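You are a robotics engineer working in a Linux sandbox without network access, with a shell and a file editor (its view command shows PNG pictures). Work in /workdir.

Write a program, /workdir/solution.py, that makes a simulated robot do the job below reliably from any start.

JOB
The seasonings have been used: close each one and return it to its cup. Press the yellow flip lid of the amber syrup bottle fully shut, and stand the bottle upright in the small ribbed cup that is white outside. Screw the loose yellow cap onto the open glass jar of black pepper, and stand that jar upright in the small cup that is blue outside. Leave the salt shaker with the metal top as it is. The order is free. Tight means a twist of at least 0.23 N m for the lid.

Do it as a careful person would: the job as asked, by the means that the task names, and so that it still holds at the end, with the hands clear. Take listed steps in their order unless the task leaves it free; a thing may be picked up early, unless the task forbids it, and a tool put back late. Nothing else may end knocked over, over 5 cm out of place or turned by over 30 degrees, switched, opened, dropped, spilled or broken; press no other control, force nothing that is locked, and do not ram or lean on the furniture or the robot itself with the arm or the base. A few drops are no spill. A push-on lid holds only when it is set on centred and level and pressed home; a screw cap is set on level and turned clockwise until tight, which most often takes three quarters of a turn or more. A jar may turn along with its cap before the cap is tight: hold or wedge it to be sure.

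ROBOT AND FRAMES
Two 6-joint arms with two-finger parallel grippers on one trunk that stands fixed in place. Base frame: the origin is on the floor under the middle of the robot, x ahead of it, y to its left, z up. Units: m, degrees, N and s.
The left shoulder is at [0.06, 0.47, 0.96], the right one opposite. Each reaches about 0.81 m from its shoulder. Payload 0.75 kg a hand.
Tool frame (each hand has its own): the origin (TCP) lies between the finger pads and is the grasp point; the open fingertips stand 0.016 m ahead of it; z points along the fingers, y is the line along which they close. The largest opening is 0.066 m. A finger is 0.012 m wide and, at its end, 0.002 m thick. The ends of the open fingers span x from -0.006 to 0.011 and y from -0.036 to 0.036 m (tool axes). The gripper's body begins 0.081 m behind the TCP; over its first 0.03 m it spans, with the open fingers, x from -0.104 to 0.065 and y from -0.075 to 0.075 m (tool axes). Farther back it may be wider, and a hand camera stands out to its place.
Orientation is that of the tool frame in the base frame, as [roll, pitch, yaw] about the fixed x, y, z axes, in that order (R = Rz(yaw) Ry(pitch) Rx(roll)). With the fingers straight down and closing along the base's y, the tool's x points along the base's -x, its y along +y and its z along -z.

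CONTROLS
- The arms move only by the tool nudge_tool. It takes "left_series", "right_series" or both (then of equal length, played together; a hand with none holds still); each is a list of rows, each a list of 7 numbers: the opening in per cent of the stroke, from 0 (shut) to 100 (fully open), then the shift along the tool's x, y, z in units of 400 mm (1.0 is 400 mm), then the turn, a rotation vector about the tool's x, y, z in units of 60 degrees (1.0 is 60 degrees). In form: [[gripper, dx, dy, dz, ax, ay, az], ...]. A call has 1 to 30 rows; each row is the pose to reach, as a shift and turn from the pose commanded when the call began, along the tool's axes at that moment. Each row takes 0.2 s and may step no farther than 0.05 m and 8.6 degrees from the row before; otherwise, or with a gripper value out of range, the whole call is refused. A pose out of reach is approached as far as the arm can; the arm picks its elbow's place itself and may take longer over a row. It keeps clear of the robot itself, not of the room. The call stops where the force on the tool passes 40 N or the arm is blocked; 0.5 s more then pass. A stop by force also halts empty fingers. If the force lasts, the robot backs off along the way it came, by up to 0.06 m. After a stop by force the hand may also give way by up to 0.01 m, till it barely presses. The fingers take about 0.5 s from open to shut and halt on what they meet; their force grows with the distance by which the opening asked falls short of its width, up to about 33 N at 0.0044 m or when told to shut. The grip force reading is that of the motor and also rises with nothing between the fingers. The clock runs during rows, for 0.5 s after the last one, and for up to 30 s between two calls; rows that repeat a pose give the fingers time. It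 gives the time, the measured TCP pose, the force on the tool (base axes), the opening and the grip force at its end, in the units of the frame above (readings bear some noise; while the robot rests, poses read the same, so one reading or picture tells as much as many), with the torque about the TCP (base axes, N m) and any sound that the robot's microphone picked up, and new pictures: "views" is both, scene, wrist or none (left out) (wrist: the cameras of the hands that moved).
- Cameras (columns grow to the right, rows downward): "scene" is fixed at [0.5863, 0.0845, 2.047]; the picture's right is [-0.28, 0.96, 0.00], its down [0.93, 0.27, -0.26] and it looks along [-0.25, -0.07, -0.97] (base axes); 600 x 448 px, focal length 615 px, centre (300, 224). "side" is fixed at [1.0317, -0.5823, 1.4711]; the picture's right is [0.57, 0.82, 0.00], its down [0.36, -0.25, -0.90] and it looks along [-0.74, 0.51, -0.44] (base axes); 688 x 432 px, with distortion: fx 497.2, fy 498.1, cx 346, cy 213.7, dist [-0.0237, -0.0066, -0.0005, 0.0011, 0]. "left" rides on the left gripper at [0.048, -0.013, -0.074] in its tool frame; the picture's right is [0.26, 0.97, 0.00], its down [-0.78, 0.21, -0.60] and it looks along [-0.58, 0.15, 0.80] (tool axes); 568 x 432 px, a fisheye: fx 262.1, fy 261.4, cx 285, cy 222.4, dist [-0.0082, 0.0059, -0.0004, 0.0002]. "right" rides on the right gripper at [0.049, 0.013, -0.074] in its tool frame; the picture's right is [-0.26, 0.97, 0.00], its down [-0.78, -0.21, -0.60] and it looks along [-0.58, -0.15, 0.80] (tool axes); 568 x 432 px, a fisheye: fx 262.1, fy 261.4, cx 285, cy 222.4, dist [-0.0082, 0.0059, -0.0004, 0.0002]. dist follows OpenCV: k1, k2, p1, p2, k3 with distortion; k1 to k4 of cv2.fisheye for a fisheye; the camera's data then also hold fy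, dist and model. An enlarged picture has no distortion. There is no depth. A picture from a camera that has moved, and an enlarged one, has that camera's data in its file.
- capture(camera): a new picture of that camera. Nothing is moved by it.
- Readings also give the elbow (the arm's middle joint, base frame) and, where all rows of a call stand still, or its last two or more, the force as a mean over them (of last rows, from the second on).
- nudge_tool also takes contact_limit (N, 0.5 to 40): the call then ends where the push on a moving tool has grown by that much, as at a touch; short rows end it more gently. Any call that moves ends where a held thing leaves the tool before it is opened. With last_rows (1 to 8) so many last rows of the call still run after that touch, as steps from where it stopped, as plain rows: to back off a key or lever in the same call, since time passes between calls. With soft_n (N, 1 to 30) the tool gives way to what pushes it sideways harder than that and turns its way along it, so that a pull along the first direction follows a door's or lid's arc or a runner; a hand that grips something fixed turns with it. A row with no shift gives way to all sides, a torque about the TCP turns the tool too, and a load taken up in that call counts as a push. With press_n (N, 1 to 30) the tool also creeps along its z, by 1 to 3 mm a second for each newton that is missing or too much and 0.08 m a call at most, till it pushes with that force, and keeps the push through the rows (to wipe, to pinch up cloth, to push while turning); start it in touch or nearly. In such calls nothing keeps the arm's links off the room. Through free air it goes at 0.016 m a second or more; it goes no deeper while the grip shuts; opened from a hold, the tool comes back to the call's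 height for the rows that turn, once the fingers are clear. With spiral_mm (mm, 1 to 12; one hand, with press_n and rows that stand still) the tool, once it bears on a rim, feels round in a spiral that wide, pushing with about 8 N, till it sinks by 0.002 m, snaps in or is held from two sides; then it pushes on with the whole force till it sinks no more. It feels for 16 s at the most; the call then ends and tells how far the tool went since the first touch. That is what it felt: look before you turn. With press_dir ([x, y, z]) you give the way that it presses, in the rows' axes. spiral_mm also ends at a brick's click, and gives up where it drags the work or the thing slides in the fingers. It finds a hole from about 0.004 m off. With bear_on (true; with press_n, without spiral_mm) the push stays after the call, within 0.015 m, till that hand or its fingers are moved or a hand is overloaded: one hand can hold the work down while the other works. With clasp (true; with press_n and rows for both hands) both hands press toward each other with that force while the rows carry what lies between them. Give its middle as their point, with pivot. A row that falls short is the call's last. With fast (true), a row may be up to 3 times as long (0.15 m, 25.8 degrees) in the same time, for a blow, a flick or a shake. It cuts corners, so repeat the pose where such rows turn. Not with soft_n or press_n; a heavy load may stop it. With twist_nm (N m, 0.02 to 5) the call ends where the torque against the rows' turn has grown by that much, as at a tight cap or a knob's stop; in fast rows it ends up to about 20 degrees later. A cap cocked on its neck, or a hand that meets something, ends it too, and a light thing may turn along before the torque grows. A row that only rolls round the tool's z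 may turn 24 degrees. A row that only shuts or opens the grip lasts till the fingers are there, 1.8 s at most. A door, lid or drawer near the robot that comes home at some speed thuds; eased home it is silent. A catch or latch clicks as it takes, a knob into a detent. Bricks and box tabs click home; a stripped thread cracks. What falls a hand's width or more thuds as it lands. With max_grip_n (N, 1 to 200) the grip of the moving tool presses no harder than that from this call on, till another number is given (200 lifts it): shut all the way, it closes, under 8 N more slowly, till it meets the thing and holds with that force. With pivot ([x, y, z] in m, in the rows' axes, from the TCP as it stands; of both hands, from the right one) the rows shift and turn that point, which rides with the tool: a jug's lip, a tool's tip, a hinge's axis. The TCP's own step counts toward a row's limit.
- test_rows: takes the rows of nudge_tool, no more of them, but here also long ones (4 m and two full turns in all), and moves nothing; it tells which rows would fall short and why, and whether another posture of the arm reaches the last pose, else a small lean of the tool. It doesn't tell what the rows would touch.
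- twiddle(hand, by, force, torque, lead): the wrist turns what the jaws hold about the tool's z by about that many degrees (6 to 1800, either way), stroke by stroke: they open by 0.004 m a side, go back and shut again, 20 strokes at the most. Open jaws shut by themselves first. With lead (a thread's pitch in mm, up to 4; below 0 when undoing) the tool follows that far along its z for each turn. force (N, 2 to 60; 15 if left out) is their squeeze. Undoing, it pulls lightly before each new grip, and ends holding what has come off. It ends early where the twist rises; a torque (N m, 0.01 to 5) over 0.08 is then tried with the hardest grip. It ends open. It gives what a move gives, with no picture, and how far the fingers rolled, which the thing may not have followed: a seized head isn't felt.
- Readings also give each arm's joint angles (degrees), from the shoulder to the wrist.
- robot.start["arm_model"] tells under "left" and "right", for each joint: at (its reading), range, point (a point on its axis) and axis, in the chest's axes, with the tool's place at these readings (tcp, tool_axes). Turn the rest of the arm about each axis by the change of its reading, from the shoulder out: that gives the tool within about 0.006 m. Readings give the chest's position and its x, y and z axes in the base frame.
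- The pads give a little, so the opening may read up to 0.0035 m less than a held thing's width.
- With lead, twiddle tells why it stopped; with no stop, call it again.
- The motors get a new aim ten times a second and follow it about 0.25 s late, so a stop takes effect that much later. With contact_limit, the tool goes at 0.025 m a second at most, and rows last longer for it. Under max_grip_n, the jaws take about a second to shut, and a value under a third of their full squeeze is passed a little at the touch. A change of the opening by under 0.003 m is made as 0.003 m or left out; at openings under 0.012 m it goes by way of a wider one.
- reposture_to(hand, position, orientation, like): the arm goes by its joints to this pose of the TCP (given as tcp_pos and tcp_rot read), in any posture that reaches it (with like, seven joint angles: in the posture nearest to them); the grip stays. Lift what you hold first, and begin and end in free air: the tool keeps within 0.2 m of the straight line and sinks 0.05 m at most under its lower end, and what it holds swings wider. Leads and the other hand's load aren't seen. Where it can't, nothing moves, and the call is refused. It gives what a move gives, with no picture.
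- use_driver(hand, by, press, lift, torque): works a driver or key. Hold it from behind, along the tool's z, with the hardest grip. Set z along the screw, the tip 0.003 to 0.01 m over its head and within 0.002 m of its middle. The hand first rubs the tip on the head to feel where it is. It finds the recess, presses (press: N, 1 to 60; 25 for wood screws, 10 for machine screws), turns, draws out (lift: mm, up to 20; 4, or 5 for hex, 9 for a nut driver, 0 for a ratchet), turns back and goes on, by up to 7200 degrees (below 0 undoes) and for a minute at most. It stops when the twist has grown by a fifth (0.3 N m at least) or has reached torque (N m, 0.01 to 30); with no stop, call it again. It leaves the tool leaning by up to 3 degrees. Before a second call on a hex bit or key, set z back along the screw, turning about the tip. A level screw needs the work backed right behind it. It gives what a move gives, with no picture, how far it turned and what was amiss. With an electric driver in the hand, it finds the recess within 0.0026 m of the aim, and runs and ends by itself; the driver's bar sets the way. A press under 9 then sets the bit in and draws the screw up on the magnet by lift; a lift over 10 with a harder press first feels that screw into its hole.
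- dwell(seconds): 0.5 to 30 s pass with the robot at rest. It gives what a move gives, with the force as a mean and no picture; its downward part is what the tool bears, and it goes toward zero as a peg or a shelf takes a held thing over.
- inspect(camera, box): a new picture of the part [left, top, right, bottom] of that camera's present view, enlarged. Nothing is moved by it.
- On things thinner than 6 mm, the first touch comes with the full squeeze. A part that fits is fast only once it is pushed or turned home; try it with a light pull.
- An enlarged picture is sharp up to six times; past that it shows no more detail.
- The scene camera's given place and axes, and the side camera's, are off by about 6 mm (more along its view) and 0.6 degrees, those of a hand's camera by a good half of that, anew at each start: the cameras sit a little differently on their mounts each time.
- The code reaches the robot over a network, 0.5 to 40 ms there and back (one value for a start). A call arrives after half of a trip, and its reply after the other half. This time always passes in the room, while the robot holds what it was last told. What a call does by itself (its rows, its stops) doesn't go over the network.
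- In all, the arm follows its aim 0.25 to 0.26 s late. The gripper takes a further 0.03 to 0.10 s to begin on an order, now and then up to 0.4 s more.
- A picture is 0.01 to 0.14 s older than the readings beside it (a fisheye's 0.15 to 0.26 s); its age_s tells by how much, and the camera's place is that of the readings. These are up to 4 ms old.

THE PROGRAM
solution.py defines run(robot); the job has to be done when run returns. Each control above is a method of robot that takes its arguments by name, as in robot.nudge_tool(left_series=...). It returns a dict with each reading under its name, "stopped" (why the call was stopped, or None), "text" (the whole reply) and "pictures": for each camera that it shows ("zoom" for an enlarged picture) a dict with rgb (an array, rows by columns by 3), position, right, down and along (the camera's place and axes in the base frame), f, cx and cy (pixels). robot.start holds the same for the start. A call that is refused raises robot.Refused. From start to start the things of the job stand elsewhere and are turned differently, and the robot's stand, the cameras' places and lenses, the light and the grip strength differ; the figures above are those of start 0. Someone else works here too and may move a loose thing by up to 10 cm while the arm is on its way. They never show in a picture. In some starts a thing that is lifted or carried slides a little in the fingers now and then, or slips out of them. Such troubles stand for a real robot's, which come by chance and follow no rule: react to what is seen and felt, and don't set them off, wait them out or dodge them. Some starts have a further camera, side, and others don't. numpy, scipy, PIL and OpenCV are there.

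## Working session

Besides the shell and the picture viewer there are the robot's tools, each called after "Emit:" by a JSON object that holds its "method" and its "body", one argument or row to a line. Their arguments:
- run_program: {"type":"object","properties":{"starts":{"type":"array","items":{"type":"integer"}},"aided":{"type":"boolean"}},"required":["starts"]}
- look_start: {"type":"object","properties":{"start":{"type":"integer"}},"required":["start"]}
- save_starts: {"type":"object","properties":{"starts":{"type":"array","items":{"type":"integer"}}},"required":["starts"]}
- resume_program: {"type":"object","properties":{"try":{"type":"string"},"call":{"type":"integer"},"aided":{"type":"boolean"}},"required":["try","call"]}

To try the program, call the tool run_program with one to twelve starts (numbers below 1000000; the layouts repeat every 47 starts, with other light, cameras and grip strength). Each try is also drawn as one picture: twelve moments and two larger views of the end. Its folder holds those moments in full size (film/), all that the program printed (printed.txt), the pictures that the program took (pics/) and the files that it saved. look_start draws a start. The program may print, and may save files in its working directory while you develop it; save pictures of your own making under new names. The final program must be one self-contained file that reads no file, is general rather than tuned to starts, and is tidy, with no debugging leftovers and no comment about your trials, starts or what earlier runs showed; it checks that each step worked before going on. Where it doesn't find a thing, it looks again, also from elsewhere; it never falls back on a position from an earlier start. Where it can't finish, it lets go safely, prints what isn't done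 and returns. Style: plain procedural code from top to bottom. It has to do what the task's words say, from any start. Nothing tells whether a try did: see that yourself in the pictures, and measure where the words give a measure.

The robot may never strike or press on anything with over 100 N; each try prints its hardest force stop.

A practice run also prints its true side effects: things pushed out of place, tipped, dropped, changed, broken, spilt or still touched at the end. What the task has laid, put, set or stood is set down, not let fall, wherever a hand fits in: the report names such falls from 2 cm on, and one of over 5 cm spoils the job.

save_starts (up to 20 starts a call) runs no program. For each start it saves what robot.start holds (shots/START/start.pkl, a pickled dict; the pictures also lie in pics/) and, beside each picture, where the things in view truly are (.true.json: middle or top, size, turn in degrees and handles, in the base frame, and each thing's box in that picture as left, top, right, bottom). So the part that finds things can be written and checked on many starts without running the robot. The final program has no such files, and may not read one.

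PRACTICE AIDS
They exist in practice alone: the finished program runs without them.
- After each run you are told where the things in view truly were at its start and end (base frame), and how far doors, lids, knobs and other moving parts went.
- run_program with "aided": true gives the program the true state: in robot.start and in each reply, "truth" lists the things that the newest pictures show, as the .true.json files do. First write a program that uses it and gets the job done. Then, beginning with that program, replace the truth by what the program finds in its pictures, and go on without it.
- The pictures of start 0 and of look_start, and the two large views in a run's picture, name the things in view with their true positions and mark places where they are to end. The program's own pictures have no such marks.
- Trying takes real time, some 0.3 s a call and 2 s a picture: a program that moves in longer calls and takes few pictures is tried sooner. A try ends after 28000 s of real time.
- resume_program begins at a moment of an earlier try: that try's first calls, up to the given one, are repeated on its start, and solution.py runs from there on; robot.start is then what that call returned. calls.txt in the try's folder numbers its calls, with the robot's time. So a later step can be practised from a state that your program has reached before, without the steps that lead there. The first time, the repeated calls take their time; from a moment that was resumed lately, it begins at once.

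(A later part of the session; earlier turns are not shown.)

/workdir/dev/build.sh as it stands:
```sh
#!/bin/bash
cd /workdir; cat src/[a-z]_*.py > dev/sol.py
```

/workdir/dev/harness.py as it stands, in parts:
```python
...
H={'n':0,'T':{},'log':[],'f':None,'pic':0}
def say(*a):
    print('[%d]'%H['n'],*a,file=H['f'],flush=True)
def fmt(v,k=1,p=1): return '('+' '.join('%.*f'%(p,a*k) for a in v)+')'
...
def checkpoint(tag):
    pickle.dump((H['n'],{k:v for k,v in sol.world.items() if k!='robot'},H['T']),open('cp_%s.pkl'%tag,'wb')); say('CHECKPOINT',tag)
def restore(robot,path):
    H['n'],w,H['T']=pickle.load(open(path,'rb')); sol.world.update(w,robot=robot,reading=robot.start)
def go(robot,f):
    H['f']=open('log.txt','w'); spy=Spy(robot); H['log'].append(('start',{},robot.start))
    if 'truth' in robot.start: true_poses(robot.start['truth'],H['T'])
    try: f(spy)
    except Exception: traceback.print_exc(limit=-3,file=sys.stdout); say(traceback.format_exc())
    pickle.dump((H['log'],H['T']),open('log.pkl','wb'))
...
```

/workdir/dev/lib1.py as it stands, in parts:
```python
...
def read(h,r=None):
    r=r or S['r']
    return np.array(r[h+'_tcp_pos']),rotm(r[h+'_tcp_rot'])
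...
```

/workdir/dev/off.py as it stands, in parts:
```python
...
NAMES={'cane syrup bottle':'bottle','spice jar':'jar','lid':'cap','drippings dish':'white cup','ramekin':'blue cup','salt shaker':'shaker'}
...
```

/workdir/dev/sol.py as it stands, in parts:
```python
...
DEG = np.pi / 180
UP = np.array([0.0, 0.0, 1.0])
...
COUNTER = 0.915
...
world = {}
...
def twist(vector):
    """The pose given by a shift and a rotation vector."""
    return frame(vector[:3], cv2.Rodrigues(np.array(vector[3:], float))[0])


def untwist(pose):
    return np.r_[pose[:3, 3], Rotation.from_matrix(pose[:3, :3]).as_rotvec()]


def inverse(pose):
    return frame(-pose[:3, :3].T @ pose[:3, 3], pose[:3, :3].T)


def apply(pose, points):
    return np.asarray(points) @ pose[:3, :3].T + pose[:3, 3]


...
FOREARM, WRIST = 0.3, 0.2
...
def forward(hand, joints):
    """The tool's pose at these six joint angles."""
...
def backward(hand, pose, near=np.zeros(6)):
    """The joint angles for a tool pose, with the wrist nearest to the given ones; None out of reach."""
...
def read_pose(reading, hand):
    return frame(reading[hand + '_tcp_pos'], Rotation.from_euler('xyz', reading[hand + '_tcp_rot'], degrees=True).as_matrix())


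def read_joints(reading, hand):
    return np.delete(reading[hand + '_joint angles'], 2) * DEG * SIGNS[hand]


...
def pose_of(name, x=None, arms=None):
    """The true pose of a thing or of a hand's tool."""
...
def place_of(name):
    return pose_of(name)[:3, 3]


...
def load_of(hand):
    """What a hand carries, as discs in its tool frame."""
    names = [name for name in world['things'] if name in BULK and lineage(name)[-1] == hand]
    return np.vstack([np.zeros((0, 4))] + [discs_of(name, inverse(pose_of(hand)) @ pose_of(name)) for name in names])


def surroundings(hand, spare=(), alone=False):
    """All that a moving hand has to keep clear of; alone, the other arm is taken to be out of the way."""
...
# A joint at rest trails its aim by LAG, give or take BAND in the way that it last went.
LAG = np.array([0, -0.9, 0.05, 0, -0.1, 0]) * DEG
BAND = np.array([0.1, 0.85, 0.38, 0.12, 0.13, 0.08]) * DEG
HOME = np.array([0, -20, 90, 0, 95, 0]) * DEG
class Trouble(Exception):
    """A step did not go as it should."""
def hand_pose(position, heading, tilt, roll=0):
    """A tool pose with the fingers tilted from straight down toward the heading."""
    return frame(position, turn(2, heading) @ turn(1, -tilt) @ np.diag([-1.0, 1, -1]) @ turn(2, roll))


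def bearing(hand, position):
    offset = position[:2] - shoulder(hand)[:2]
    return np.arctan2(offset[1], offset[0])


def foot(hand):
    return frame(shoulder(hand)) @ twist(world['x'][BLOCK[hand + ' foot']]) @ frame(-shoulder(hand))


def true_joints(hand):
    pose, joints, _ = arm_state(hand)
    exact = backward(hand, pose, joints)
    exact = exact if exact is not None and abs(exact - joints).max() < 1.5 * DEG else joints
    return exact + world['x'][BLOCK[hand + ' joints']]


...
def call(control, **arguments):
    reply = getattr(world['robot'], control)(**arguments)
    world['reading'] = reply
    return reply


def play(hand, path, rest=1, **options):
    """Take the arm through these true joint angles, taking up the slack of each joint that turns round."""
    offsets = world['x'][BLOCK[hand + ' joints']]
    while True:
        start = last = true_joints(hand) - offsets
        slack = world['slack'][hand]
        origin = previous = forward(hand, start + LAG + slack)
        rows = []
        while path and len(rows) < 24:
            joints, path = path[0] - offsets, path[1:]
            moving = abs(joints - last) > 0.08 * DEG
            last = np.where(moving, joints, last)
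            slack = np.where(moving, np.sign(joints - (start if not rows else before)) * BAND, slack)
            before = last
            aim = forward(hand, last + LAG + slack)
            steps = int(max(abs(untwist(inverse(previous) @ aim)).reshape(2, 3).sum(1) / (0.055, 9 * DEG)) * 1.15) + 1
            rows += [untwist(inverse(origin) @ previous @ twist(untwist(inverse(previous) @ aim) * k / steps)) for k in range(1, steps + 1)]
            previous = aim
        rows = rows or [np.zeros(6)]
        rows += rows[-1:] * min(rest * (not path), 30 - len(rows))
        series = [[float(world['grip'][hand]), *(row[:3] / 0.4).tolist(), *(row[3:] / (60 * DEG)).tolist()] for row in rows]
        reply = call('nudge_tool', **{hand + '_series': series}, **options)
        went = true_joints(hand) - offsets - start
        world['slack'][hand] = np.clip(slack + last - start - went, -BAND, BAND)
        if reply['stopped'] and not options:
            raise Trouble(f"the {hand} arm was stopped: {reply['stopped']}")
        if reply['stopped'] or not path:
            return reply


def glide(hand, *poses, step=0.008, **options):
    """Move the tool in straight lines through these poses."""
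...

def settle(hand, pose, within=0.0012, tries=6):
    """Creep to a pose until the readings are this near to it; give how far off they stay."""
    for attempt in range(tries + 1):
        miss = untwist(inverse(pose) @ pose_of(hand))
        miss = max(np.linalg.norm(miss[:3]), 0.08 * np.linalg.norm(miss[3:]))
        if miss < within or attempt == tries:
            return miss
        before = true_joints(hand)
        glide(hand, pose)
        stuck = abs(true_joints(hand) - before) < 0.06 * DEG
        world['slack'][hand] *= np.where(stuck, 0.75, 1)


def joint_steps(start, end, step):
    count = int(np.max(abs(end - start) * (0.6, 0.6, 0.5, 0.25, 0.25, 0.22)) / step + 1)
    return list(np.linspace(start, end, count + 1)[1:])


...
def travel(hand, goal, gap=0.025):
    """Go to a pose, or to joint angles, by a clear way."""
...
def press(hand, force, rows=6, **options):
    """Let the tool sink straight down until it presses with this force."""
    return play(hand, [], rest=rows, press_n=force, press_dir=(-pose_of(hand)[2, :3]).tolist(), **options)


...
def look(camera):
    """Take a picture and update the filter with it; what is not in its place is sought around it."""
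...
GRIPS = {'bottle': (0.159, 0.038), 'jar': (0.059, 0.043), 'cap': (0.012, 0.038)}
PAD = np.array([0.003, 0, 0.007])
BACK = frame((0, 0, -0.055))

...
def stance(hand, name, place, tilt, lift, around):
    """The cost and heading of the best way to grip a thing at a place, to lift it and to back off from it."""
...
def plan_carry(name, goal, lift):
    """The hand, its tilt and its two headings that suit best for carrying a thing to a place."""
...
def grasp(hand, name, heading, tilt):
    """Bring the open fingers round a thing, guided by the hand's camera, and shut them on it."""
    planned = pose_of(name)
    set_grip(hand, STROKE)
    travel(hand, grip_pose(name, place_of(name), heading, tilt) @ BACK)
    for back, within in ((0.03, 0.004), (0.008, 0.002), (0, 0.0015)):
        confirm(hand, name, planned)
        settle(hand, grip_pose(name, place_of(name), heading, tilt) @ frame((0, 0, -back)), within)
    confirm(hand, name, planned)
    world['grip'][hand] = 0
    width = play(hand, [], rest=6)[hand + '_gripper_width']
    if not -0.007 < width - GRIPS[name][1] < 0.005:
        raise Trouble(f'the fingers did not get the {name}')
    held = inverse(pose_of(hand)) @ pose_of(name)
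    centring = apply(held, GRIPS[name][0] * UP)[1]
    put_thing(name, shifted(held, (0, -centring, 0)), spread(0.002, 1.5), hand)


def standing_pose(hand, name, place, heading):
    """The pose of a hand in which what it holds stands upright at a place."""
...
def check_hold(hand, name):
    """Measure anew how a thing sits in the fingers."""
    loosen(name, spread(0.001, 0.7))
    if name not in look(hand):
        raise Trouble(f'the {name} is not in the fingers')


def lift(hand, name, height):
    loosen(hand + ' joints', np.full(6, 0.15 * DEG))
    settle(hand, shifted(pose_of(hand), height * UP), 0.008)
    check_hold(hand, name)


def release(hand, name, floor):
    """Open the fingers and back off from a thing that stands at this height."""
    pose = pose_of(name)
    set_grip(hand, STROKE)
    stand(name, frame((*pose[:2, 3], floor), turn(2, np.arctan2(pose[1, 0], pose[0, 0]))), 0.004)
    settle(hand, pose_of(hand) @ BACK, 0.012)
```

View /workdir/runs/012_start0/film.png

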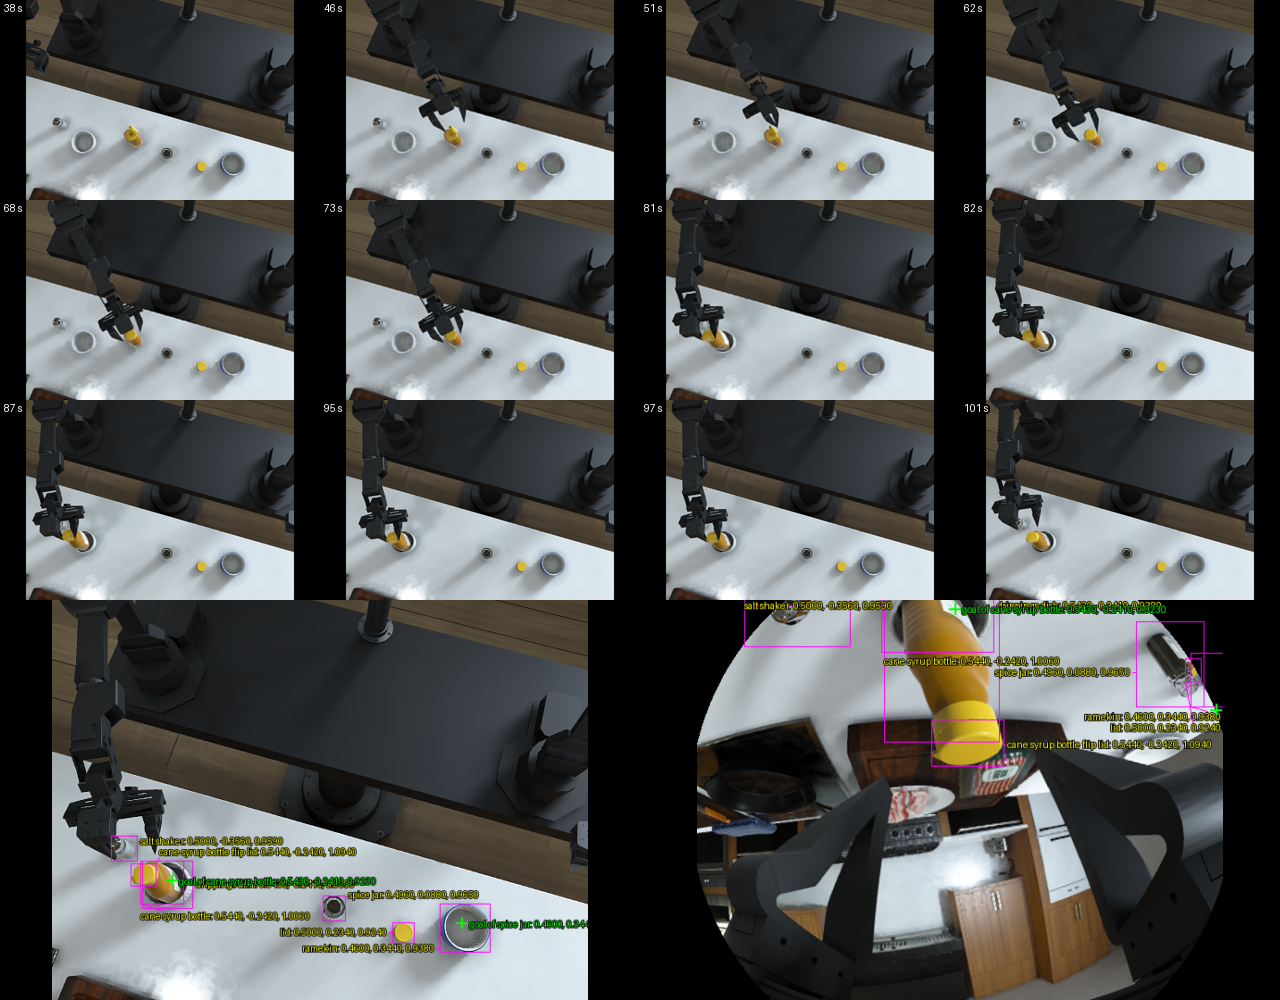

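```bash
cd /workdir; cat > dev/t12.py <<'E'
import sys; sys.path.insert(0,'/workdir/dev')
from off import *
def series(run,hand,prefix=None):
    L,T=pickle.load(open(f'/workdir/runs/{run}/log.pkl','rb'))
    if prefix: L=pickle.load(open(f'/workdir/runs/{prefix}/log.pkl','rb'))[0]+L[1:]
    r=L[0][2]; q=backward(hand,read_pose(r,hand),read_joints(r,hand)); cmd=forward(hand,q); out=[]; c=q
    for n,(k,a,r2) in enumerate(L[1:],1):
        if 'left_tcp_pos' not in r2: continue
        rows=a.get(hand+'_series'); c0=c
        if rows: row=np.array(rows[-1]); cmd=cmd@twist(np.r_[row[1:4]*0.4,row[4:]*60*DEG])
        q2=backward(hand,read_pose(r2,hand),read_joints(r2,hand)); c=backward(hand,cmd,q2)
        out.append((n,k,a,r2,q2,q2-q,c-c0,c-q2,r2['time']-r['time'])); q=q2; r=r2
    return out
def torques(hand,q,F):
    w=lambda q: forward(hand,q)[:3,3]-WRIST*forward(hand,q)[:3,2]
    return np.array([(w(q+1e-6*e)-w(q))@F/1e-6 for e in np.eye(6)[:3]])
if __name__=='__main__':
  for n,k,a,r,q,dq,dc,e,dt in series('012_start0','right','009_start0'):
    if 'right_series' in a and n>19:
        F=r.get('right_mean force',r['right_ft_force']); t=torques('right',q,np.array(F))
        print(n,len(a['right_series']),'%.1fs'%dt,' '.join('| %5.2f %5.2f e%5.2f'%(dc[j]/DEG,dq[j]/DEG,e[j]/DEG)+(' t%4.1f'%t[j] if j in(1,2) else '') for j in (0,1,2,4)),'P' if 'press_n' in a else '')
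E
python dev/t12.py; grep creep runs/011_start1/log.txt
```

```text
20 25 5.9s | 49.30 49.32 e-0.05 | 36.36 35.79 e-0.07 t-2.3 | -26.04 -25.48 e-0.45 t 1.5 | -42.06 -41.62 e-0.61 
22 2 1.7s |  0.00 -0.01 e-0.04 |  0.00  0.20 e-0.27 t-1.7 |  0.00 -0.36 e-0.09 t 1.3 |  0.00 -0.18 e-0.43 
23 3 1.1s |  0.41  0.45 e-0.08 | -2.14 -0.44 e-1.97 t 3.4 |  4.44  4.32 e 0.03 t-1.6 | -3.49 -3.73 e-0.19 
24 2 0.9s | -0.01  0.05 e-0.14 | -0.66 -0.46 e-2.16 t 3.5 |  0.10 -0.03 e 0.16 t-0.4 |  0.44  0.19 e 0.06 
26 4 1.6s | -0.16  0.04 e-0.34 | -0.51 -0.50 e-2.17 t 2.9 |  4.60  4.37 e 0.39 t-1.8 | -3.95 -3.53 e-0.36 
27 15 3.5s | -5.35 -5.36 e-0.33 |  4.46  2.38 e-0.08 t-2.5 | -0.75 -0.85 e 0.49 t-2.2 | -2.08 -1.86 e-0.57 
28 9 2.3s |  0.00 -0.11 e-0.22 |  0.00 -0.30 e 0.22 t-2.7 |  0.00  1.74 e-1.25 t-4.1 |  0.00 -2.85 e 2.28 P
29 5 1.5s |  0.14 -0.10 e 0.02 |  1.19  1.28 e 0.13 t-1.6 | -7.28 -5.52 e-3.02 t 2.1 |  7.66  7.60 e 2.34 
30 3 1.1s |  0.15  0.09 e 0.07 | -1.55 -0.03 e-1.39 t 3.3 | -1.61 -1.46 e-3.17 t 2.8 |  0.08  0.16 e 2.26 
31 2 1.3s |  0.00 -0.00 e 0.07 |  0.00 -0.02 e-1.37 t 2.5 |  0.00 -0.09 e-3.08 t 1.5 |  0.00  0.11 e 2.15 
33 2 1.4s |  0.00  0.00 e 0.07 |  0.00 -0.03 e-1.34 t 2.3 |  0.00 -0.05 e-3.04 t 1.0 |  0.00 -0.03 e 2.18 
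34 4 1.3s |  1.12  1.11 e 0.07 | -1.49 -1.36 e-1.48 t 3.2 | -1.38 -1.21 e-3.21 t 2.3 | 12.27 12.18 e 2.27 
36 5 1.9s |  0.04  0.10 e 0.01 |  4.63  2.78 e 0.37 t-2.4 | -0.70 -0.67 e-3.24 t 1.4 | -2.34 -1.81 e 1.73 
38 5 1.8s |  0.02  0.07 e-0.03 |  3.20  3.16 e 0.41 t-2.4 | -1.35 -1.32 e-3.27 t 1.4 | -2.11 -2.23 e 1.85 
40 3 1.5s | -0.13 -0.01 e-0.16 |  1.20  1.45 e 0.17 t-2.6 | -0.63 -0.99 e-2.91 t 1.4 | -0.55 -0.46 e 1.76 
41 2 0.9s | -0.15 -0.03 e-0.28 | -1.68 -0.03 e-1.48 t 2.3 |  0.75  0.10 e-2.26 t-1.4 | -0.01 -0.13 e 1.89 
42 2 0.9s | -0.00 -0.09 e-0.19 | -0.42 -0.07 e-1.83 t 3.3 |  0.26  0.55 e-2.55 t-1.3 |  0.26 -0.18 e 2.32 
43 2 0.9s | -0.00  0.02 e-0.21 | -0.09  0.01 e-1.93 t 3.6 | -0.83 -0.25 e-3.13 t 2.3 |  0.35  0.48 e 2.19 
44 2 0.9s | -0.00 -0.01 e-0.20 | -0.34 -0.63 e-1.64 t 3.3 | -0.02  0.07 e-3.22 t-0.3 | -0.25 -0.35 e 2.29 
45 2 0.9s |  0.02 -0.01 e-0.18 |  1.63 -0.00 e-0.01 t-0.2 | -0.01 -0.06 e-3.17 t-0.1 |  0.23  0.20 e 2.31 
47 7 2.4s |  0.00  0.01 e-0.19 |  0.00  0.04 e-0.04 t-1.4 |  0.00 -0.17 e-3.00 t-0.1 |  0.00  0.35 e 1.95 
48 5 1.5s | -0.03 -0.01 e-0.21 |  1.56  1.36 e 0.16 t-0.2 | -8.18 -7.19 e-3.99 t 3.1 |  6.86  6.62 e 2.19 
50 14 3.8s | -20.03 -19.97 e-0.27 | -12.43 -10.61 e-1.65 t 5.3 | 10.14  9.83 e-3.68 t 0.3 |  1.82  1.52 e 2.48 
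53 2 1.5s |  0.00 -0.20 e-0.06 | -0.93 -0.47 e-2.11 t 4.8 |  2.27  1.32 e-2.72 t-1.0 | -1.59 -0.77 e 1.66 
54 2 0.9s |  0.27 -0.01 e 0.22 | -0.37 -0.41 e-2.06 t 4.8 | -0.01  0.20 e-2.93 t-0.1 | -0.51 -0.61 e 1.76 
55 2 0.9s |  0.31  0.38 e 0.14 |  0.03 -0.24 e-1.79 t 5.4 | -0.75 -0.05 e-3.63 t 0.7 |  0.28 -0.21 e 2.25 
56 2 0.9s | -0.19 -0.00 e-0.04 |  1.65 -0.04 e-0.09 t 0.4 | -0.13 -0.25 e-3.52 t 3.2 |  0.32  0.19 e 2.38 
57 2 0.9s | -0.12  0.04 e-0.21 |  0.48  0.48 e-0.10 t-0.1 |  0.85 -0.11 e-2.56 t 0.0 |  0.10  0.34 e 2.14 
60 2 1.5s | -0.21 -0.19 e-0.23 | -2.01 -0.05 e-2.06 t 4.1 |  1.87  1.65 e-2.34 t-0.7 | -1.57 -1.09 e 1.66 
61 2 0.9s | -0.00 -0.16 e-0.07 | -0.61 -0.25 e-2.42 t 4.6 |  0.18  0.18 e-2.34 t 0.3 | -0.40 -0.10 e 1.36 
62 2 0.9s |  0.20  0.01 e 0.12 | -0.16 -0.54 e-2.03 t 5.4 | -0.01  0.34 e-2.69 t-0.6 | -0.30 -0.73 e 1.79 
63 2 0.9s |  0.19  0.24 e 0.08 |  1.69  0.07 e-0.41 t 1.0 | -0.77 -0.28 e-3.18 t 3.3 |  0.44  0.42 e 1.81 
64 2 0.9s |  0.00  0.05 e 0.03 |  0.30 -0.00 e-0.11 t 0.2 |  0.01 -0.03 e-3.14 t 2.2 |  0.00  0.02 e 1.79 
65 2 0.9s | -0.20  0.01 e-0.18 |  0.52  0.12 e 0.29 t-0.4 |  0.01 -0.03 e-3.10 t 1.6 |  0.00 -0.09 e 1.88 
66 11 2.7s | -0.09 -0.18 e-0.09 | -2.42 -0.14 e-1.99 t 3.6 |  9.27  8.31 e-2.13 t-1.1 | -7.93 -7.66 e 1.61 
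68 7 2.1s |  0.00 -0.04 e-0.05 |  0.00 -0.68 e-1.30 t 2.3 |  0.00  1.47 e-3.60 t-1.8 |  0.00 -1.69 e 3.29 P
70 2 1.4s |  0.00 -0.21 e 0.16 |  0.00 -0.12 e-1.18 t 2.0 |  0.00  0.22 e-3.82 t-1.6 |  0.00 -0.17 e 3.46 
71 8 2.1s | -0.39 -0.32 e 0.09 | -7.17 -7.37 e-0.98 t 2.9 |  1.15  2.01 e-4.68 t 1.0 |  5.92  5.41 e 3.97 
[94] creep [  2.5 -25.8   0.8  -1.3   2.5  -1.4]
[95] creep [  2.1 -22.3  -4.8  -1.2   5.5  -1.8]
[96] creep [  1.9 -22.4  -3.8  -1.4   4.6  -1. ]
[191] creep [ -2.2 -15.1  -6.7   4.2  -0.3  -5.7]
[192] creep [ -2.  -14.1  -6.4   4.    0.4  -5.5]
[193] creep [ -1.5 -13.4  -5.4   3.3  -0.3  -4.7]
```

```bash
cd /workdir; cat > dev/exp.py <<'E'
import harness,sol
from harness import *
from sol import *
def f(robot):
    restore(robot,'/workdir/runs/012_start0/cp_bottle.pkl'); hand='left'
    travel('right',HOME); p=np.array([0.39,0.15,1.07]); travel(hand,hand_pose(p,bearing(hand,p),0))
    call('dwell',seconds=2); cmd=true_joints(hand)+LAG+world['slack'][hand]; print(np.round(cmd/DEG))
    out=open('steps.txt','w')
    for j,steps in ((0,(.5,.2,.1,-.2,-.2,-.2)),(1,(2,.3,.3,.15,.15,-1.2,-.3,-.3,-.3,-.15,-.15)),(2,(1,.3,.15,.15,-.5,-.2,-.2,-.2)),(3,(1,.3,-.3,-.3)),(4,(1,.3,.15,-.3,-.3,-.15))):
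        for d in steps:
            q=true_joints(hand); dd=np.eye(6)[j]*d*DEG; row=untwist(inverse(forward(hand,cmd))@forward(hand,cmd+dd)); cmd=cmd+dd
            call('nudge_tool',**{hand+'_series':[[100.0,*(row[:3]/0.4).tolist(),*(row[3:]/(60*DEG)).tolist()]]}); r=[true_joints(hand)-q]
            for t in (.5,.5,1.5): call('dwell',seconds=t); r.append(true_joints(hand)-q)
            print(j,'%5.2f'%d,' '.join('%5.2f'%(x[j]/DEG) for x in r),' others',fmt(np.delete(r[-1],j),1/DEG,2),file=out)
    out.close()
E

```

```text
(no output)
```

Emit:
{"method": "resume_program", "body": {
  "try": "012_start0",
  "call": 72,
  "aided": true
}}

```text
start 0: the program ran to its end; ended at 277 s after 143 calls; force stops 0; side effects: none; picture: runs/013_start0/film.png
truly, at the start (base frame, m): cane syrup bottle flip lid middle [0.46, -0.044, 1.102], turned to 80.0 degrees (shut 0.0, open 150.0); cane syrup bottle middle [0.477, -0.052, 0.998], turned 65.0 degrees; fat dish top [0.543, -0.241, 0.923], turned -4.0 degrees; spice jar middle [0.496, 0.088, 0.965], turned -179.0 degrees; ramekin top [0.46, 0.344, 0.923], turned -90.0 degrees; ramekin middle [0.46, 0.344, 0.938], turned -90.0 degrees; salt shaker middle [0.5, -0.356, 0.959], turned -90.0 degrees; lid middle [0.5, 0.234, 0.924], turned -90.0 degrees; drippings dish middle [0.543, -0.241, 0.938], turned -4.0 degrees
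truly, at the end (base frame, m): cane syrup bottle flip lid middle [0.544, -0.242, 1.094], turned to -0.0 degrees (shut 0.0, open 150.0); cane syrup bottle middle [0.544, -0.242, 1.006], turned 45.0 degrees; fat dish top [0.543, -0.241, 0.923], turned -4.0 degrees; spice jar middle [0.496, 0.088, 0.965], turned -179.0 degrees; ramekin top [0.46, 0.344, 0.923], turned -90.0 degrees; lid middle [0.5, 0.234, 0.924], turned -90.0 degrees; ramekin middle [0.46, 0.344, 0.938], turned -90.0 degrees; salt shaker middle [0.5, -0.356, 0.959], turned -90.0 degrees; drippings dish middle [0.543, -0.241, 0.938], turned -4.0 degrees
truly, parts that move: cane syrup bottle flip lid turns from 0 (shut) to 150 (open) degrees: 80 at the start, -0 to 80 on the way, -0 at the end
[-44.  21.  61.  -0.  98.  -0.]
```

```bash
cd /workdir; cat runs/013_start0/printed.txt runs/013_start0/steps.txt; head -8 runs/013_start0/log.txt; tail -3 runs/012_start0/calls.txt | cut -c1-200
```

```text
[-44.  21.  61.  -0.  98.  -0.]
0  0.50  0.19  0.21  0.22  0.25  others (0.09 -0.04 0.00 -0.15 -0.04)
0  0.20  0.12  0.14  0.14  0.16  others (0.06 -0.01 0.00 -0.05 -0.04)
0  0.10  0.03  0.04  0.04  0.06  others (-0.01 0.22 0.00 -0.12 0.06)
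0 -0.20  0.00  0.00  0.00  0.01  others (0.00 0.07 0.00 -0.08 0.01)
0 -0.20 -0.07 -0.09 -0.09 -0.11  others (0.06 -0.05 -0.00 -0.01 -0.11)
0 -0.20 -0.24 -0.26 -0.26 -0.29  others (0.13 -0.21 -0.00 0.17 -0.19)
1  2.00  1.38  1.39  1.47  1.50  others (-0.04 0.20 -0.01 0.10 0.06)
1  0.30  0.04  0.03  0.10  0.02  others (-0.03 0.27 0.00 -0.39 -0.02)
1  0.30  0.58  0.58  0.61  0.63  others (0.00 -0.23 -0.01 0.30 -0.00)
1  0.15  0.04  0.03  0.03  0.12  others (-0.03 -0.05 -0.00 0.03 -0.03)
1  0.15  0.02  0.03 -0.01  0.06  others (-0.01 0.10 0.00 -0.16 -0.01)
1 -1.20 -0.04 -0.06 -0.06 -0.05  others (0.03 0.05 -0.10 0.10 0.01)
1 -0.30 -0.04 -0.04 -0.09 -0.02  others (-0.03 -0.41 0.10 0.43 -0.03)
1 -0.30 -0.06 -0.07 -0.13 -0.06  others (-0.04 -0.18 -0.00 0.04 -0.04)
1 -0.30 -0.03 -0.12 -0.19 -0.14  others (0.02 0.01 -0.10 0.03 -0.00)
1 -0.15  0.01 -0.06 -0.10 -0.14  others (0.02 0.39 0.01 -0.55 0.03)
1 -0.15 -0.01 -0.02 -0.02 -0.11  others (-0.02 -0.03 0.10 0.03 -0.00)
2  1.00  0.50  0.59  0.57  0.63  others (0.04 -0.10 -0.01 0.37 0.03)
2  0.30  0.03  0.06  0.11  0.19  others (0.01 -0.12 0.00 -0.07 0.01)
2  0.15  0.15  0.23  0.28  0.37  others (-0.01 -0.07 -0.00 -0.19 -0.00)
2  0.15  0.10  0.18  0.08  0.18  others (0.03 -0.08 0.00 -0.01 0.03)
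2 -0.50 -0.12 -0.27 -0.39 -0.43  others (-0.01 0.02 0.00 0.11 -0.01)
2 -0.20 -0.22 -0.21 -0.36 -0.43  others (0.03 -0.06 0.00 0.29 0.03)
2 -0.20  0.07  0.02  0.02  0.11  others (0.00 -0.11 -0.00 -0.30 -0.09)
2 -0.20 -0.02 -0.21 -0.15 -0.24  others (-0.02 0.02 0.00 0.13 0.08)
3  1.00  0.60  0.70  0.70  0.70  others (0.03 -0.06 -0.01 -0.02 -0.05)
3  0.30  0.40  0.50  0.50  0.50  others (-0.00 -0.05 0.11 -0.16 -0.02)
3 -0.30  0.00 -0.00  0.00 -0.10  others (-0.13 -0.05 -0.08 0.12 -0.05)
3 -0.30 -0.29 -0.49 -0.49 -0.49  others (0.07 -0.01 -0.04 -0.05 0.39)
4  1.00  0.70  0.85  0.87  0.84  others (-0.04 -0.10 0.06 0.09 -0.03)
4  0.30  0.37  0.50  0.55  0.45  others (0.00 -0.03 -0.12 -0.00 -0.00)
4  0.15 -0.04 -0.01 -0.04  0.03  others (0.04 -0.01 0.18 0.00 0.04)
4 -0.30  0.00 -0.07 -0.02  0.08  others (-0.00 0.01 -0.20 0.00 -0.00)
4 -0.30 -0.09 -0.17 -0.14 -0.06  others (-0.02 0.02 -0.16 -0.00 -0.02)
4 -0.15 -0.78 -0.72 -0.72 -0.72  others (-0.02 -0.11 0.23 0.00 -0.01)
[73] nudge r 14  (337.4 -476.6 1178.5) F (10 2 8) Mz -0.04 w66.0  
[74] nudge l 23  (394.2 151.5 1066.3) F (-15 15 -10) Mz -0.01 w66.0  
[75] dwell r 0 {'seconds': 2} (336.5 -476.9 1178.3) F (6 -1 2) Mz 0.07 w66.0  
[76] nudge l 1  (395.9 151.8 1066.7) F (-2 0 2) Mz -0.02 w66.0  
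[77] dwell r 0 {'seconds': 0.5} (336.2 -476.8 1178.3) F (6 -2 2) Mz 0.03 w66.0  
[78] dwell r 0 {'seconds': 0.5} (336.1 -476.8 1178.3) F (6 -1 2) Mz 0.04 w66.0  
[79] dwell r 0 {'seconds': 1.5} (335.9 -476.8 1178.3) F (5 0 2) Mz 0.04 w66.0  
[80] nudge l 1  (397.1 152.8 1066.0) F (1 -1 3) Mz -0.02 w66.0  
70 98.5 s nudge_tool
71 100.6 s nudge_tool
72 100.6 s capture
```

```bash
cd /workdir; python - <<'E'
import sys; sys.path.insert(0,'/workdir/dev')
from off import *
L,T=pickle.load(open('runs/013_start0/log.pkl','rb'))
for k,a,r in L[44:84]:
    q=read_joints(r,'left'); e=backward('left',read_pose(r,'left'),q)
    print(k[:5],'%.1f'%r['time'],np.round(q/DEG,1)[[0,1,2,4]],np.round(e/DEG,2)[[0,1,2,4]],r['left_tcp_pos'],r['left_tcp_rot'][:2],r['left_elbow'][2],r.get('left_mean force',r['left_ft_force']))
E
```

```text
nudge 159.6 [-44.5  23.9  59.8  99.1] [-44.46  23.8   59.87  99.12] [0.3887, 0.1419, 1.0436] [-178.9, -2.8] 1.2101 [1.8, -1.3, 4.6]
dwell 160.6 [-44.5  23.9  59.9  99.1] [-44.47  23.81  59.91  99.06] [0.3887, 0.1418, 1.0433] [-178.9, -2.8] 1.2101 [1.43, -1.09, 4.91]
dwell 161.6 [-44.5  23.9  59.9  99. ] [-44.47  23.77  60.02  99.  ] [0.3886, 0.1419, 1.0431] [-178.9, -2.8] 1.2101 [0.56, -0.56, 4.38]
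dwell 163.6 [-44.5  23.9  60.   99. ] [-44.47  23.85  59.98  99.07] [0.3886, 0.1419, 1.0427] [-178.9, -2.9] 1.2101 [0.1, 0.31, 3.79]
nudge 164.4 [-44.5  23.9  59.9  99.2] [-44.47  23.8   60.09  99.1 ] [0.388, 0.142, 1.0425] [-178.8, -3.0] 1.2101 [-0.2, -0.3, -1.8]
dwell 165.4 [-44.5  23.9  59.9  99.2] [-44.45  23.79  60.09  99.11] [0.3881, 0.1422, 1.0426] [-178.8, -3.0] 1.2101 [3.91, -3.94, 0.76]
dwell 166.4 [-44.5  23.9  59.9  99.2] [-44.45  23.79  60.07  99.13] [0.3881, 0.1422, 1.0427] [-178.8, -3.0] 1.2101 [4.14, -4.01, 0.96]
dwell 168.4 [-44.5  23.9  60.   99.2] [-44.45  23.8   60.02  99.17] [0.3881, 0.1422, 1.0429] [-178.8, -3.0] 1.2101 [3.98, -3.74, 0.82]
nudge 169.1 [-44.5  23.9  59.9  99.4] [-44.51  23.75  60.02  99.41] [0.3873, 0.1427, 1.0433] [-178.9, -3.2] 1.2101 [-5.9, 6.8, -9.3]
dwell 170.1 [-44.5  23.9  59.8  99.5] [-44.49  23.75  59.79  99.55] [0.3876, 0.1427, 1.0445] [-178.9, -3.1] 1.2101 [-7.56, 7.57, -8.69]
dwell 171.1 [-44.5  23.8  59.7  99.5] [-44.49  23.71  59.79  99.48] [0.3877, 0.1426, 1.0448] [-178.9, -3.0] 1.2101 [-6.2, 6.24, -7.98]
dwell 173.1 [-44.5  23.8  59.6  99.5] [-44.48  23.77  59.62  99.6 ] [0.3879, 0.1425, 1.0452] [-178.9, -3.0] 1.2101 [-5.15, 5.22, -6.79]
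nudge 173.8 [-44.5  23.8  59.6  99.6] [-44.49  23.71  59.67  99.5 ] [0.3879, 0.1424, 1.0454] [-178.9, -2.9] 1.2101 [-4.1, 4.2, -8.1]
dwell 174.8 [-44.5  23.8  59.6  99.6] [-44.5   23.7   59.63  99.56] [0.3878, 0.1424, 1.0457] [-178.9, -2.9] 1.2101 [-3.43, 3.96, -6.93]
dwell 175.8 [-44.5  23.8  59.5  99.6] [-44.51  23.64  59.66  99.48] [0.3878, 0.1423, 1.046] [-178.9, -2.8] 1.2101 [-2.7, 3.2, -6.09]
dwell 177.8 [-44.5  23.8  59.4  99.6] [-44.51  23.71  59.44  99.64] [0.3879, 0.1421, 1.0466] [-178.9, -2.8] 1.2111 [-2.03, 2.27, -5.43]
nudge 178.5 [-44.5  23.8  59.4  99.7] [-44.47  23.69  59.42  99.68] [0.3878, 0.1422, 1.0469] [-178.8, -2.8] 1.2111 [-1.7, 1.7, -6.1]
dwell 179.5 [-44.5  23.7  59.4  99.7] [-44.48  23.6   59.57  99.63] [0.3875, 0.1424, 1.0469] [-178.8, -2.8] 1.2111 [-0.46, 0.01, -5.35]
dwell 180.5 [-44.5  23.7  59.4  99.7] [-44.48  23.52  59.63  99.54] [0.3875, 0.1424, 1.0472] [-178.8, -2.7] 1.2111 [0.12, -0.5, -4.7]
dwell 182.5 [-44.5  23.7  59.3  99.7] [-44.5   23.57  59.45  99.67] [0.3875, 0.1422, 1.0477] [-178.8, -2.7] 1.2111 [0.98, -0.87, -4.03]
nudge 183.2 [-44.5  23.7  59.3  99.7] [-44.5   23.58  59.4   99.71] [0.3875, 0.1422, 1.0479] [-178.8, -2.7] 1.2111 [11.2, -10.7, 2.5]
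dwell 184.2 [-44.5  23.7  59.6  99.2] [-44.49  23.51  59.73  99.15] [0.3882, 0.1416, 1.0467] [-178.8, -2.4] 1.2111 [16.97, -17.01, 7.61]
dwell 185.2 [-44.5  23.6  59.6  99.2] [-44.49  23.47  59.79  99.13] [0.3881, 0.1417, 1.0467] [-178.8, -2.4] 1.211 [17.09, -16.63, 7.41]
dwell 187.2 [-44.5  23.6  59.7  99.2] [-44.48  23.42  59.85  99.12] [0.388, 0.1419, 1.0468] [-178.8, -2.4] 1.2108 [15.31, -15.23, 6.19]
nudge 187.9 [-44.5  23.5  59.7  99.2] [-44.47  23.41  59.85  99.13] [0.388, 0.142, 1.0469] [-178.8, -2.4] 1.2108 [6.7, -6.8, -1.1]
dwell 188.9 [-44.5  23.5  59.7  99.2] [-44.52  23.4   59.8   99.18] [0.3879, 0.142, 1.0472] [-178.9, -2.4] 1.2108 [6.96, -6.64, -0.96]
dwell 190.0 [-44.5  23.5  59.7  99.2] [-44.51  23.41  59.78  99.21] [0.388, 0.1421, 1.0473] [-178.9, -2.4] 1.2108 [6.95, -6.39, -0.62]
dwell 192.0 [-44.5  23.4  59.7  99.2] [-44.5   23.32  59.82  99.15] [0.388, 0.1422, 1.0478] [-178.9, -2.3] 1.2122 [6.7, -6.29, -0.48]
nudge 192.7 [-44.5  23.4  60.3  99.5] [-44.48  23.35  60.32  99.52] [0.3862, 0.1442, 1.0451] [-178.9, -3.2] 1.2122 [5.4, -5.7, -2.0]
dwell 193.7 [-44.5  23.4  60.3  99.6] [-44.47  23.27  60.41  99.51] [0.386, 0.1445, 1.0453] [-178.9, -3.2] 1.2122 [3.95, -4.51, -1.64]
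dwell 194.7 [-44.5  23.4  60.3  99.6] [-44.46  23.25  60.39  99.55] [0.386, 0.1446, 1.0455] [-178.9, -3.2] 1.2122 [4.01, -4.3, -1.76]
dwell 196.7 [-44.5  23.3  60.3  99.6] [-44.46  23.22  60.45  99.52] [0.3859, 0.1447, 1.0455] [-178.9, -3.2] 1.2122 [4.07, -4.48, -1.27]
nudge 197.4 [-44.5  23.3  60.3  99.6] [-44.46  23.19  60.48  99.53] [0.3858, 0.1448, 1.0456] [-178.9, -3.2] 1.2122 [13.2, -13.7, 7.1]
dwell 198.4 [-44.5  23.3  60.3  99.6] [-44.46  23.18  60.5   99.5 ] [0.3858, 0.1448, 1.0455] [-178.9, -3.2] 1.2119 [12.95, -13.05, 6.56]
dwell 199.4 [-44.5  23.3  60.4  99.6] [-44.46  23.15  60.56  99.48] [0.3857, 0.1449, 1.0455] [-178.9, -3.2] 1.2119 [11.96, -12.08, 6.14]
dwell 201.4 [-44.4  23.3  60.4  99.6] [-44.45  23.1   60.64  99.45] [0.3856, 0.1451, 1.0455] [-178.9, -3.2] 1.2119 [10.82, -11.11, 5.14]
nudge 202.1 [-44.4  23.3  60.7  99.4] [-44.47  23.15  60.79  99.35] [0.3855, 0.145, 1.0443] [-178.9, -3.3] 1.2119 [15.2, -13.8, 7.2]
dwell 203.1 [-44.4  23.2  60.8  99.3] [-44.47  23.11  60.87  99.31] [0.3854, 0.1451, 1.0442] [-178.9, -3.3] 1.2119 [13.83, -14.08, 7.27]
dwell 204.1 [-44.4  23.2  60.8  99.3] [-44.47  23.08  60.92  99.29] [0.3853, 0.1452, 1.0442] [-178.9, -3.3] 1.2117 [13.06, -12.58, 6.69]
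dwell 206.1 [-44.4  23.2  60.9  99.3] [-44.46  23.03  61.    99.26] [0.3852, 0.1454, 1.0442] [-178.9, -3.3] 1.2117 [11.77, -11.88, 5.84]
```

```bash
cd /workdir; cat > dev/t13.py <<'E'
import sys; sys.path.insert(0,'/workdir/dev')
from off import *
from t12 import torques
L,T=pickle.load(open('runs/013_start0/log.pkl','rb')); hand='left'
def inf(r):
    q=backward(hand,read_pose(r,hand),read_joints(r,hand)); t=torques(hand,q,np.array(r['left_mean force'])); c=q.copy()
    c[:3]-=t*np.array([0.25,0.4,0.25])*DEG
    return c,t,q
W=lambda c: forward(hand,c)[:3,3]-WRIST*forward(hand,c)[:3,2]
for i in range(4,len(L)-3,4):
    row=np.array(L[i][1]['left_series'][-1]); c0,t0,q0=inf(L[i-1][2]); c1,t1,q1=inf(L[i+1][2]); c2,t2,q2=inf(L[i+3][2])
    P=forward(hand,q0); P1=P@twist(np.r_[row[1:4]*.4,row[4:]*60*DEG]); want=P[:3,:3].T@((P1[:3,3]-WRIST*P1[:3,2])-W(q0))
    print(np.round(row[1:],4),'want',np.round(want*1000,1),'got',np.round(P[:3,:3].T@(W(c1)-W(c0))*1000,1),'then',np.round(P[:3,:3].T@(W(c2)-W(c1))*1000,1))
print(L[4][2]['text'][:600])
E
python dev/t13.py
```

```text
[ 0.    0.01 -0.   -0.   -0.   -0.01] want [ 0.  4. -0.] got [-0.7  2.8  3.3] then [ 0.1  0.3 -0.1]
[ 0.  0. -0. -0. -0. -0.] want [ 0.   1.6 -0. ] got [ 0.   1.  -0.3] then [ 0.2  0.5 -0.6]
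[-0.  0. -0. -0. -0. -0.] want [-0.   0.8 -0. ] got [0.7 0.4 0.9] then [-0.   0.1  0.1]
[ 0. -0.  0.  0.  0.  0.] want [ 0.  -1.6  0. ] got [-0.1 -0.3 -0.5] then [ 0.2 -0.1 -0.2]
[ 0. -0.  0.  0.  0.  0.] want [ 0.  -1.6  0. ] got [ 0.7 -1.5 -1.7] then [-0.4 -0.1  0.5]
[ 0. -0.  0.  0.  0.  0.] want [ 0.  -1.6  0. ] got [-1.2 -2.   2.1] then [-0.2 -0.5 -0.1]
[-0.01 -0.    0.04 -0.    0.03 -0.  ] want [-10.2  -0.   16.2] got [-9.3  0.1 15.6] then [-0.2 -0.  -0. ]
[-0.   -0.    0.01 -0.    0.01 -0.  ] want [-1.6 -0.   2.4] got [-1.   0.1  3.9] then [ 0.5  0.  -0.5]
[-0.   -0.    0.01 -0.    0.01 -0.  ] want [-1.6 -0.   2.4] got [-2.3  0.2  0.3] then [ 0. -0.  0.]
[-0. -0.  0. -0.  0. -0.] want [-0.8 -0.   1.2] got [-0.8  0.1  2.1] then [-0.3 -0.2  0.4]
[-0. -0.  0. -0.  0. -0.] want [-0.8 -0.   1.2] got [-0.4 -0.2  2.1] then [-0.2 -0.1  0.3]
[ 0.01  0.   -0.02  0.   -0.02  0.  ] want [ 6.4  0.  -9.6] got [  6.9   0.4 -11.1] then [-0.1 -0.2 -0.1]
[ 0.    0.   -0.01  0.   -0.01  0.  ] want [ 1.6  0.  -2.4] got [ 0.8 -0.4 -4.3] then [ 0.   0.  -0.3]
[ 0.    0.   -0.01  0.   -0.01  0.  ] want [ 1.6  0.  -2.4] got [ 1.9 -0.5 -2.7] then [-0.2  0.1 -0.1]
[ 0.    0.   -0.01  0.   -0.01  0.  ] want [ 1.6  0.  -2.4] got [ 2.2  0.7 -2.7] then [-0.2 -0.5  0.1]
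[ 0.  0. -0.  0. -0.  0.] want [ 0.8  0.  -1.2] got [1.6 0.4 1.2] then [ 0.4 -0.  -0.4]
[ 0.  0. -0.  0. -0.  0.] want [ 0.8  0.  -1.2] got [ 0.5 -0.7 -2.4] then [-0.3  0.2  0.7]
[ 0.01  0.    0.01 -0.    0.02 -0.  ] want [-0.7 -0.   5.2] got [-1.1  1.   3.6] then [-0.1 -0.   0.4]
[ 0.    0.    0.   -0.    0.01 -0.  ] want [-0.2 -0.   1.6] got [-0.7 -0.   3. ] then [0.1 0.2 0.1]
[ 0.  0.  0. -0.  0. -0.] want [-0.1 -0.   0.8] got [-0.  -0.1  1.4] then [ 0.  -0.   0.2]
[ 0.  0.  0. -0.  0. -0.] want [-0.1 -0.   0.8] got [ 0.4 -0.2 -0.3] then [-0.4  0.1  0.5]
[-0.   -0.   -0.01  0.   -0.01  0.  ] want [ 0.4  0.  -2.6] got [ 0.4  0.2 -4.5] then [-0.3 -0.1  0.2]
[-0. -0. -0.  0. -0.  0.] want [ 0.1  0.  -1. ] got [-0.5  0.1 -0.4] then [-0.1  0.1 -0.2]
[-0. -0. -0.  0. -0.  0.] want [ 0.1  0.  -1. ] got [0.2 0.2 1.7] then [ 0.4 -0.1 -0.3]
[-0. -0. -0.  0. -0.  0.] want [ 0.1  0.  -1. ] got [ 0.5 -0.6 -3.4] then [-0.   0.   0.3]
[-0.    0.01 -0.   -0.02 -0.   -0.  ] want [0. 0. 0.] got [0.2 0.6 1.4] then [-0.1  0.1 -0. ]
[-0.    0.   -0.   -0.01 -0.   -0.  ] want [0. 0. 0.] got [ 0.7 -0.5 -0.2] then [-0.4  0.1  0.6]
[ 0.   -0.   -0.    0.01  0.    0.  ] want [0. 0. 0.] got [-0.  -1.5 -0.9] then [ 0.4  0.7 -1.4]
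[ 0.   -0.   -0.    0.01  0.    0.  ] want [0. 0. 0.] got [-1.   1.2  2.8] then [ 0.3 -0.1 -0.7]
[ 0.01  0.   -0.   -0.    0.02 -0.  ] want [-0.  0. -0.] got [ 1.1 -0.9 -2.7] then [-0.2 -0.2  0.3]
[ 0.    0.   -0.   -0.    0.01  0.  ] want [ 0.  0. -0.] got [-0.5  0.2  0. ] then [-0.1  0.   0.5]
[ 0.  0. -0. -0.  0.  0.] want [-0. -0.  0.] got [0.5 0.  2.1] then [-0.1  0.3 -0.1]
[-0.   -0.   -0.    0.   -0.01 -0.  ] want [-0.  0. -0.] got [-0.1 -0.3 -2.7] then [-0.7  0.3  0.6]
[-0.   -0.   -0.    0.   -0.01  0.  ] want [-0.  0. -0.] got [-0.9 -0.4  2.3] then [-0.3 -0.2 -0. ]
[-0. -0. -0.  0. -0.  0.] want [ 0. -0.  0.] got [ 2.3  0.5 -1.7] then [ 0.2  0.2 -0.9]
time: 112.4
left_tcp_pos: [0.3869, 0.146, 1.0656]
left_tcp_rot: [-178.9, -0.1, 135.9]
left_ft_force: [-1.7, 0.4, 2.1]
left_moment: [0.24, 0.21, -0.02]
left_gripper_width: 0.066
left_finger_force: 0.1
left_joint angles: [44.3, 21.3, 0.0, 59.6, 1.1, 99.3, 0.3]
left_elbow: [0.1779, 0.355, 1.2181]
right_tcp_pos: [0.3298, -0.4755, 1.1742]
right_tcp_rot: [-178.2, 13.4, -174.3]
right_ft_force: [5.9, -2.1, 2.1]
right_moment: [0.06, -0.32, 0.05]
right_gripper_width: 0.066
right_finger_force: 0.2
right_joint angles: [-1.0, -21.9, 0.0, 90.9, -0.3, 97.6, -6.5]
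right_elbow: [0.0031, -0.4691, 1.2611]
left j
```

```bash
cd /workdir; python - <<'E'
p='src/c_motion.py'; s=open(p).read()
a=s.index('def settle('); b=s.index('def joint_steps')
s=s[:a]+'''def settle(hand, pose, within, tries=8):
    """Creep to a pose, sparing the joints that stick most; tell whether the tool, or its load's foot, got this near."""
    point = np.r_[load_of(hand)[:, :3], [PAD]][0]

    def miss(joints):
        tool = foot(hand) @ forward(hand, joints)
        shift, spin = apply(tool, point) - apply(pose, point), untwist(tool @ inverse(pose))[3:]
        return np.r_[shift * (1, 1, 0.5), spin * (0.045, 0.045, 0.02)]

    for _ in range(tries):
        joints = true_joints(hand)
        error = miss(joints)
        if np.linalg.norm(error) < within:
            break
        slopes = np.array([miss(joints + 1e-6 * axis) - error for axis in np.eye(6)]).T / 1e-6
        for free in ((1, 0, 0, 1, 1, 1), (1, 0, 1, 1, 1, 1)):
            step = -np.linalg.lstsq(np.r_[slopes * free, 0.004 * np.eye(6)], np.r_[error, np.zeros(6)], rcond=None)[0]
            if np.linalg.norm(error + slopes @ step) < 0.6 * within and abs(step).max() < 3 * DEG:
                play(hand, [joints + step], rest=2)
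                break
        else:
            glide(hand, pose, rest=2)
    return np.linalg.norm(miss(true_joints(hand))) < within


'''+s[b:]
s=s.replace('''        slack = world['slack'][hand]
        origin = previous = forward(hand, start + LAG + slack)
        rows = []
''','''        origin = previous = forward(hand, start + LAG + world['slack'][hand])
        rows, slack = [], world['slack'][hand] * (0.5 if path else 1)
''')
s=s.replace("LAG = np.array([0, -0.9","PAD = np.array([0.003, 0, 0.007])\nLAG = np.array([0, -0.9")
open(p,'w').write(s)
p='src/f_carry.py'; s=open(p).read()
s=s.replace("PAD = np.array([0.003, 0, 0.007])\n","")
s=s.replace("((0.03, 0.004), (0.008, 0.002), (0, 0.0015))","((0.025, 0.004), (0, 0.002))")
s+='''

def set_down(hand, name, place, heading):
    """Lower a held thing straight onto a place until it stands there, and let go."""
    glide(hand, standing_pose(hand, name, place + 0.005 * UP, heading), step=0.004)
    press(hand, 3)
    if place_of(name)[2] - place[2] > 0.008:
        raise Trouble(f'the {name} does not go down')
    release(hand, name, place[2])
'''
open(p,'w').write(s)
p='dev/harness.py'; s=open(p).read()
s+='''
def tru(name):
    L=H['truth']['things'] if isinstance(H['truth'],dict) else H['truth']
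    t=[t for t in L if NAMES.get(t['name'])==name and 'centre' in t]
    return (fmt(t[0]['centre'],1000,0)+' yaw %d tilt %d'%(t[0].get('yaw',0),t[0].get('tilt',0))) if t else '-'
def rep(*names):
    for n in names:
        P=sol.pose_of(n); say('  EST',n,fmt(apply(P,(0,0,{'bottle':0.083,'jar':0.05,'cap':0.009}.get(n,0.023))),1000),'up',fmt(P[:2,2],1/DEG),'TRUE',tru(n))
'''
open(p,'w').write(s)
E
cat > dev/exp.py <<'E'
import harness,sol
from harness import *
from sol import *
def f(robot):
    restore(robot,'/workdir/runs/012_start0/cp_bottle.pkl')
    spot=np.array([0.405,0.135,COUNTER])
    hand,tilt,taking,leaving=plan_carry('jar',spot,0.03); say(hand,tilt/DEG,taking/DEG,leaving/DEG)
    if hand=='left': travel('right',HOME)
    grasp(hand,'jar',taking,tilt); lift(hand,'jar',0.025); rep('jar')
    travel(hand,standing_pose(hand,'jar',spot+0.025*UP,leaving)); check_hold(hand,'jar'); rep('jar')
    set_down(hand,'jar',spot,leaving); look(hand); rep('jar'); checkpoint('spot')
    travel(hand,HOME)
    cost,heading=stance('right','jar',place_of('jar'),80*DEG,0,surroundings('right',['jar'],True)); say(cost,heading/DEG)
    grasp('right','jar',heading,80*DEG); look('right'); rep('jar'); checkpoint('held')
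    cost,heading=stance('left','cap',place_of('cap'),0,0.04,surroundings('left',['cap'])); say(cost,heading/DEG)
    grasp('left','cap',heading,0); lift('left','cap',0.04); rep('cap'); checkpoint('cap')
    heading=bearing('left',spot)
    at=lambda h: standing_pose('left','cap',apply(pose_of('jar'),(0,0,0.1+h)),heading)
    travel('left',at(0.025),0.015)
    for i in range(2):
        check_hold('left','cap'); look('right'); rep('cap','jar'); say(settle('left',at(0.008),0.001))
    look('left'); look('right'); rep('cap','jar'); checkpoint('over')
E
bash dev/build.sh
```

```text
(no output)
```

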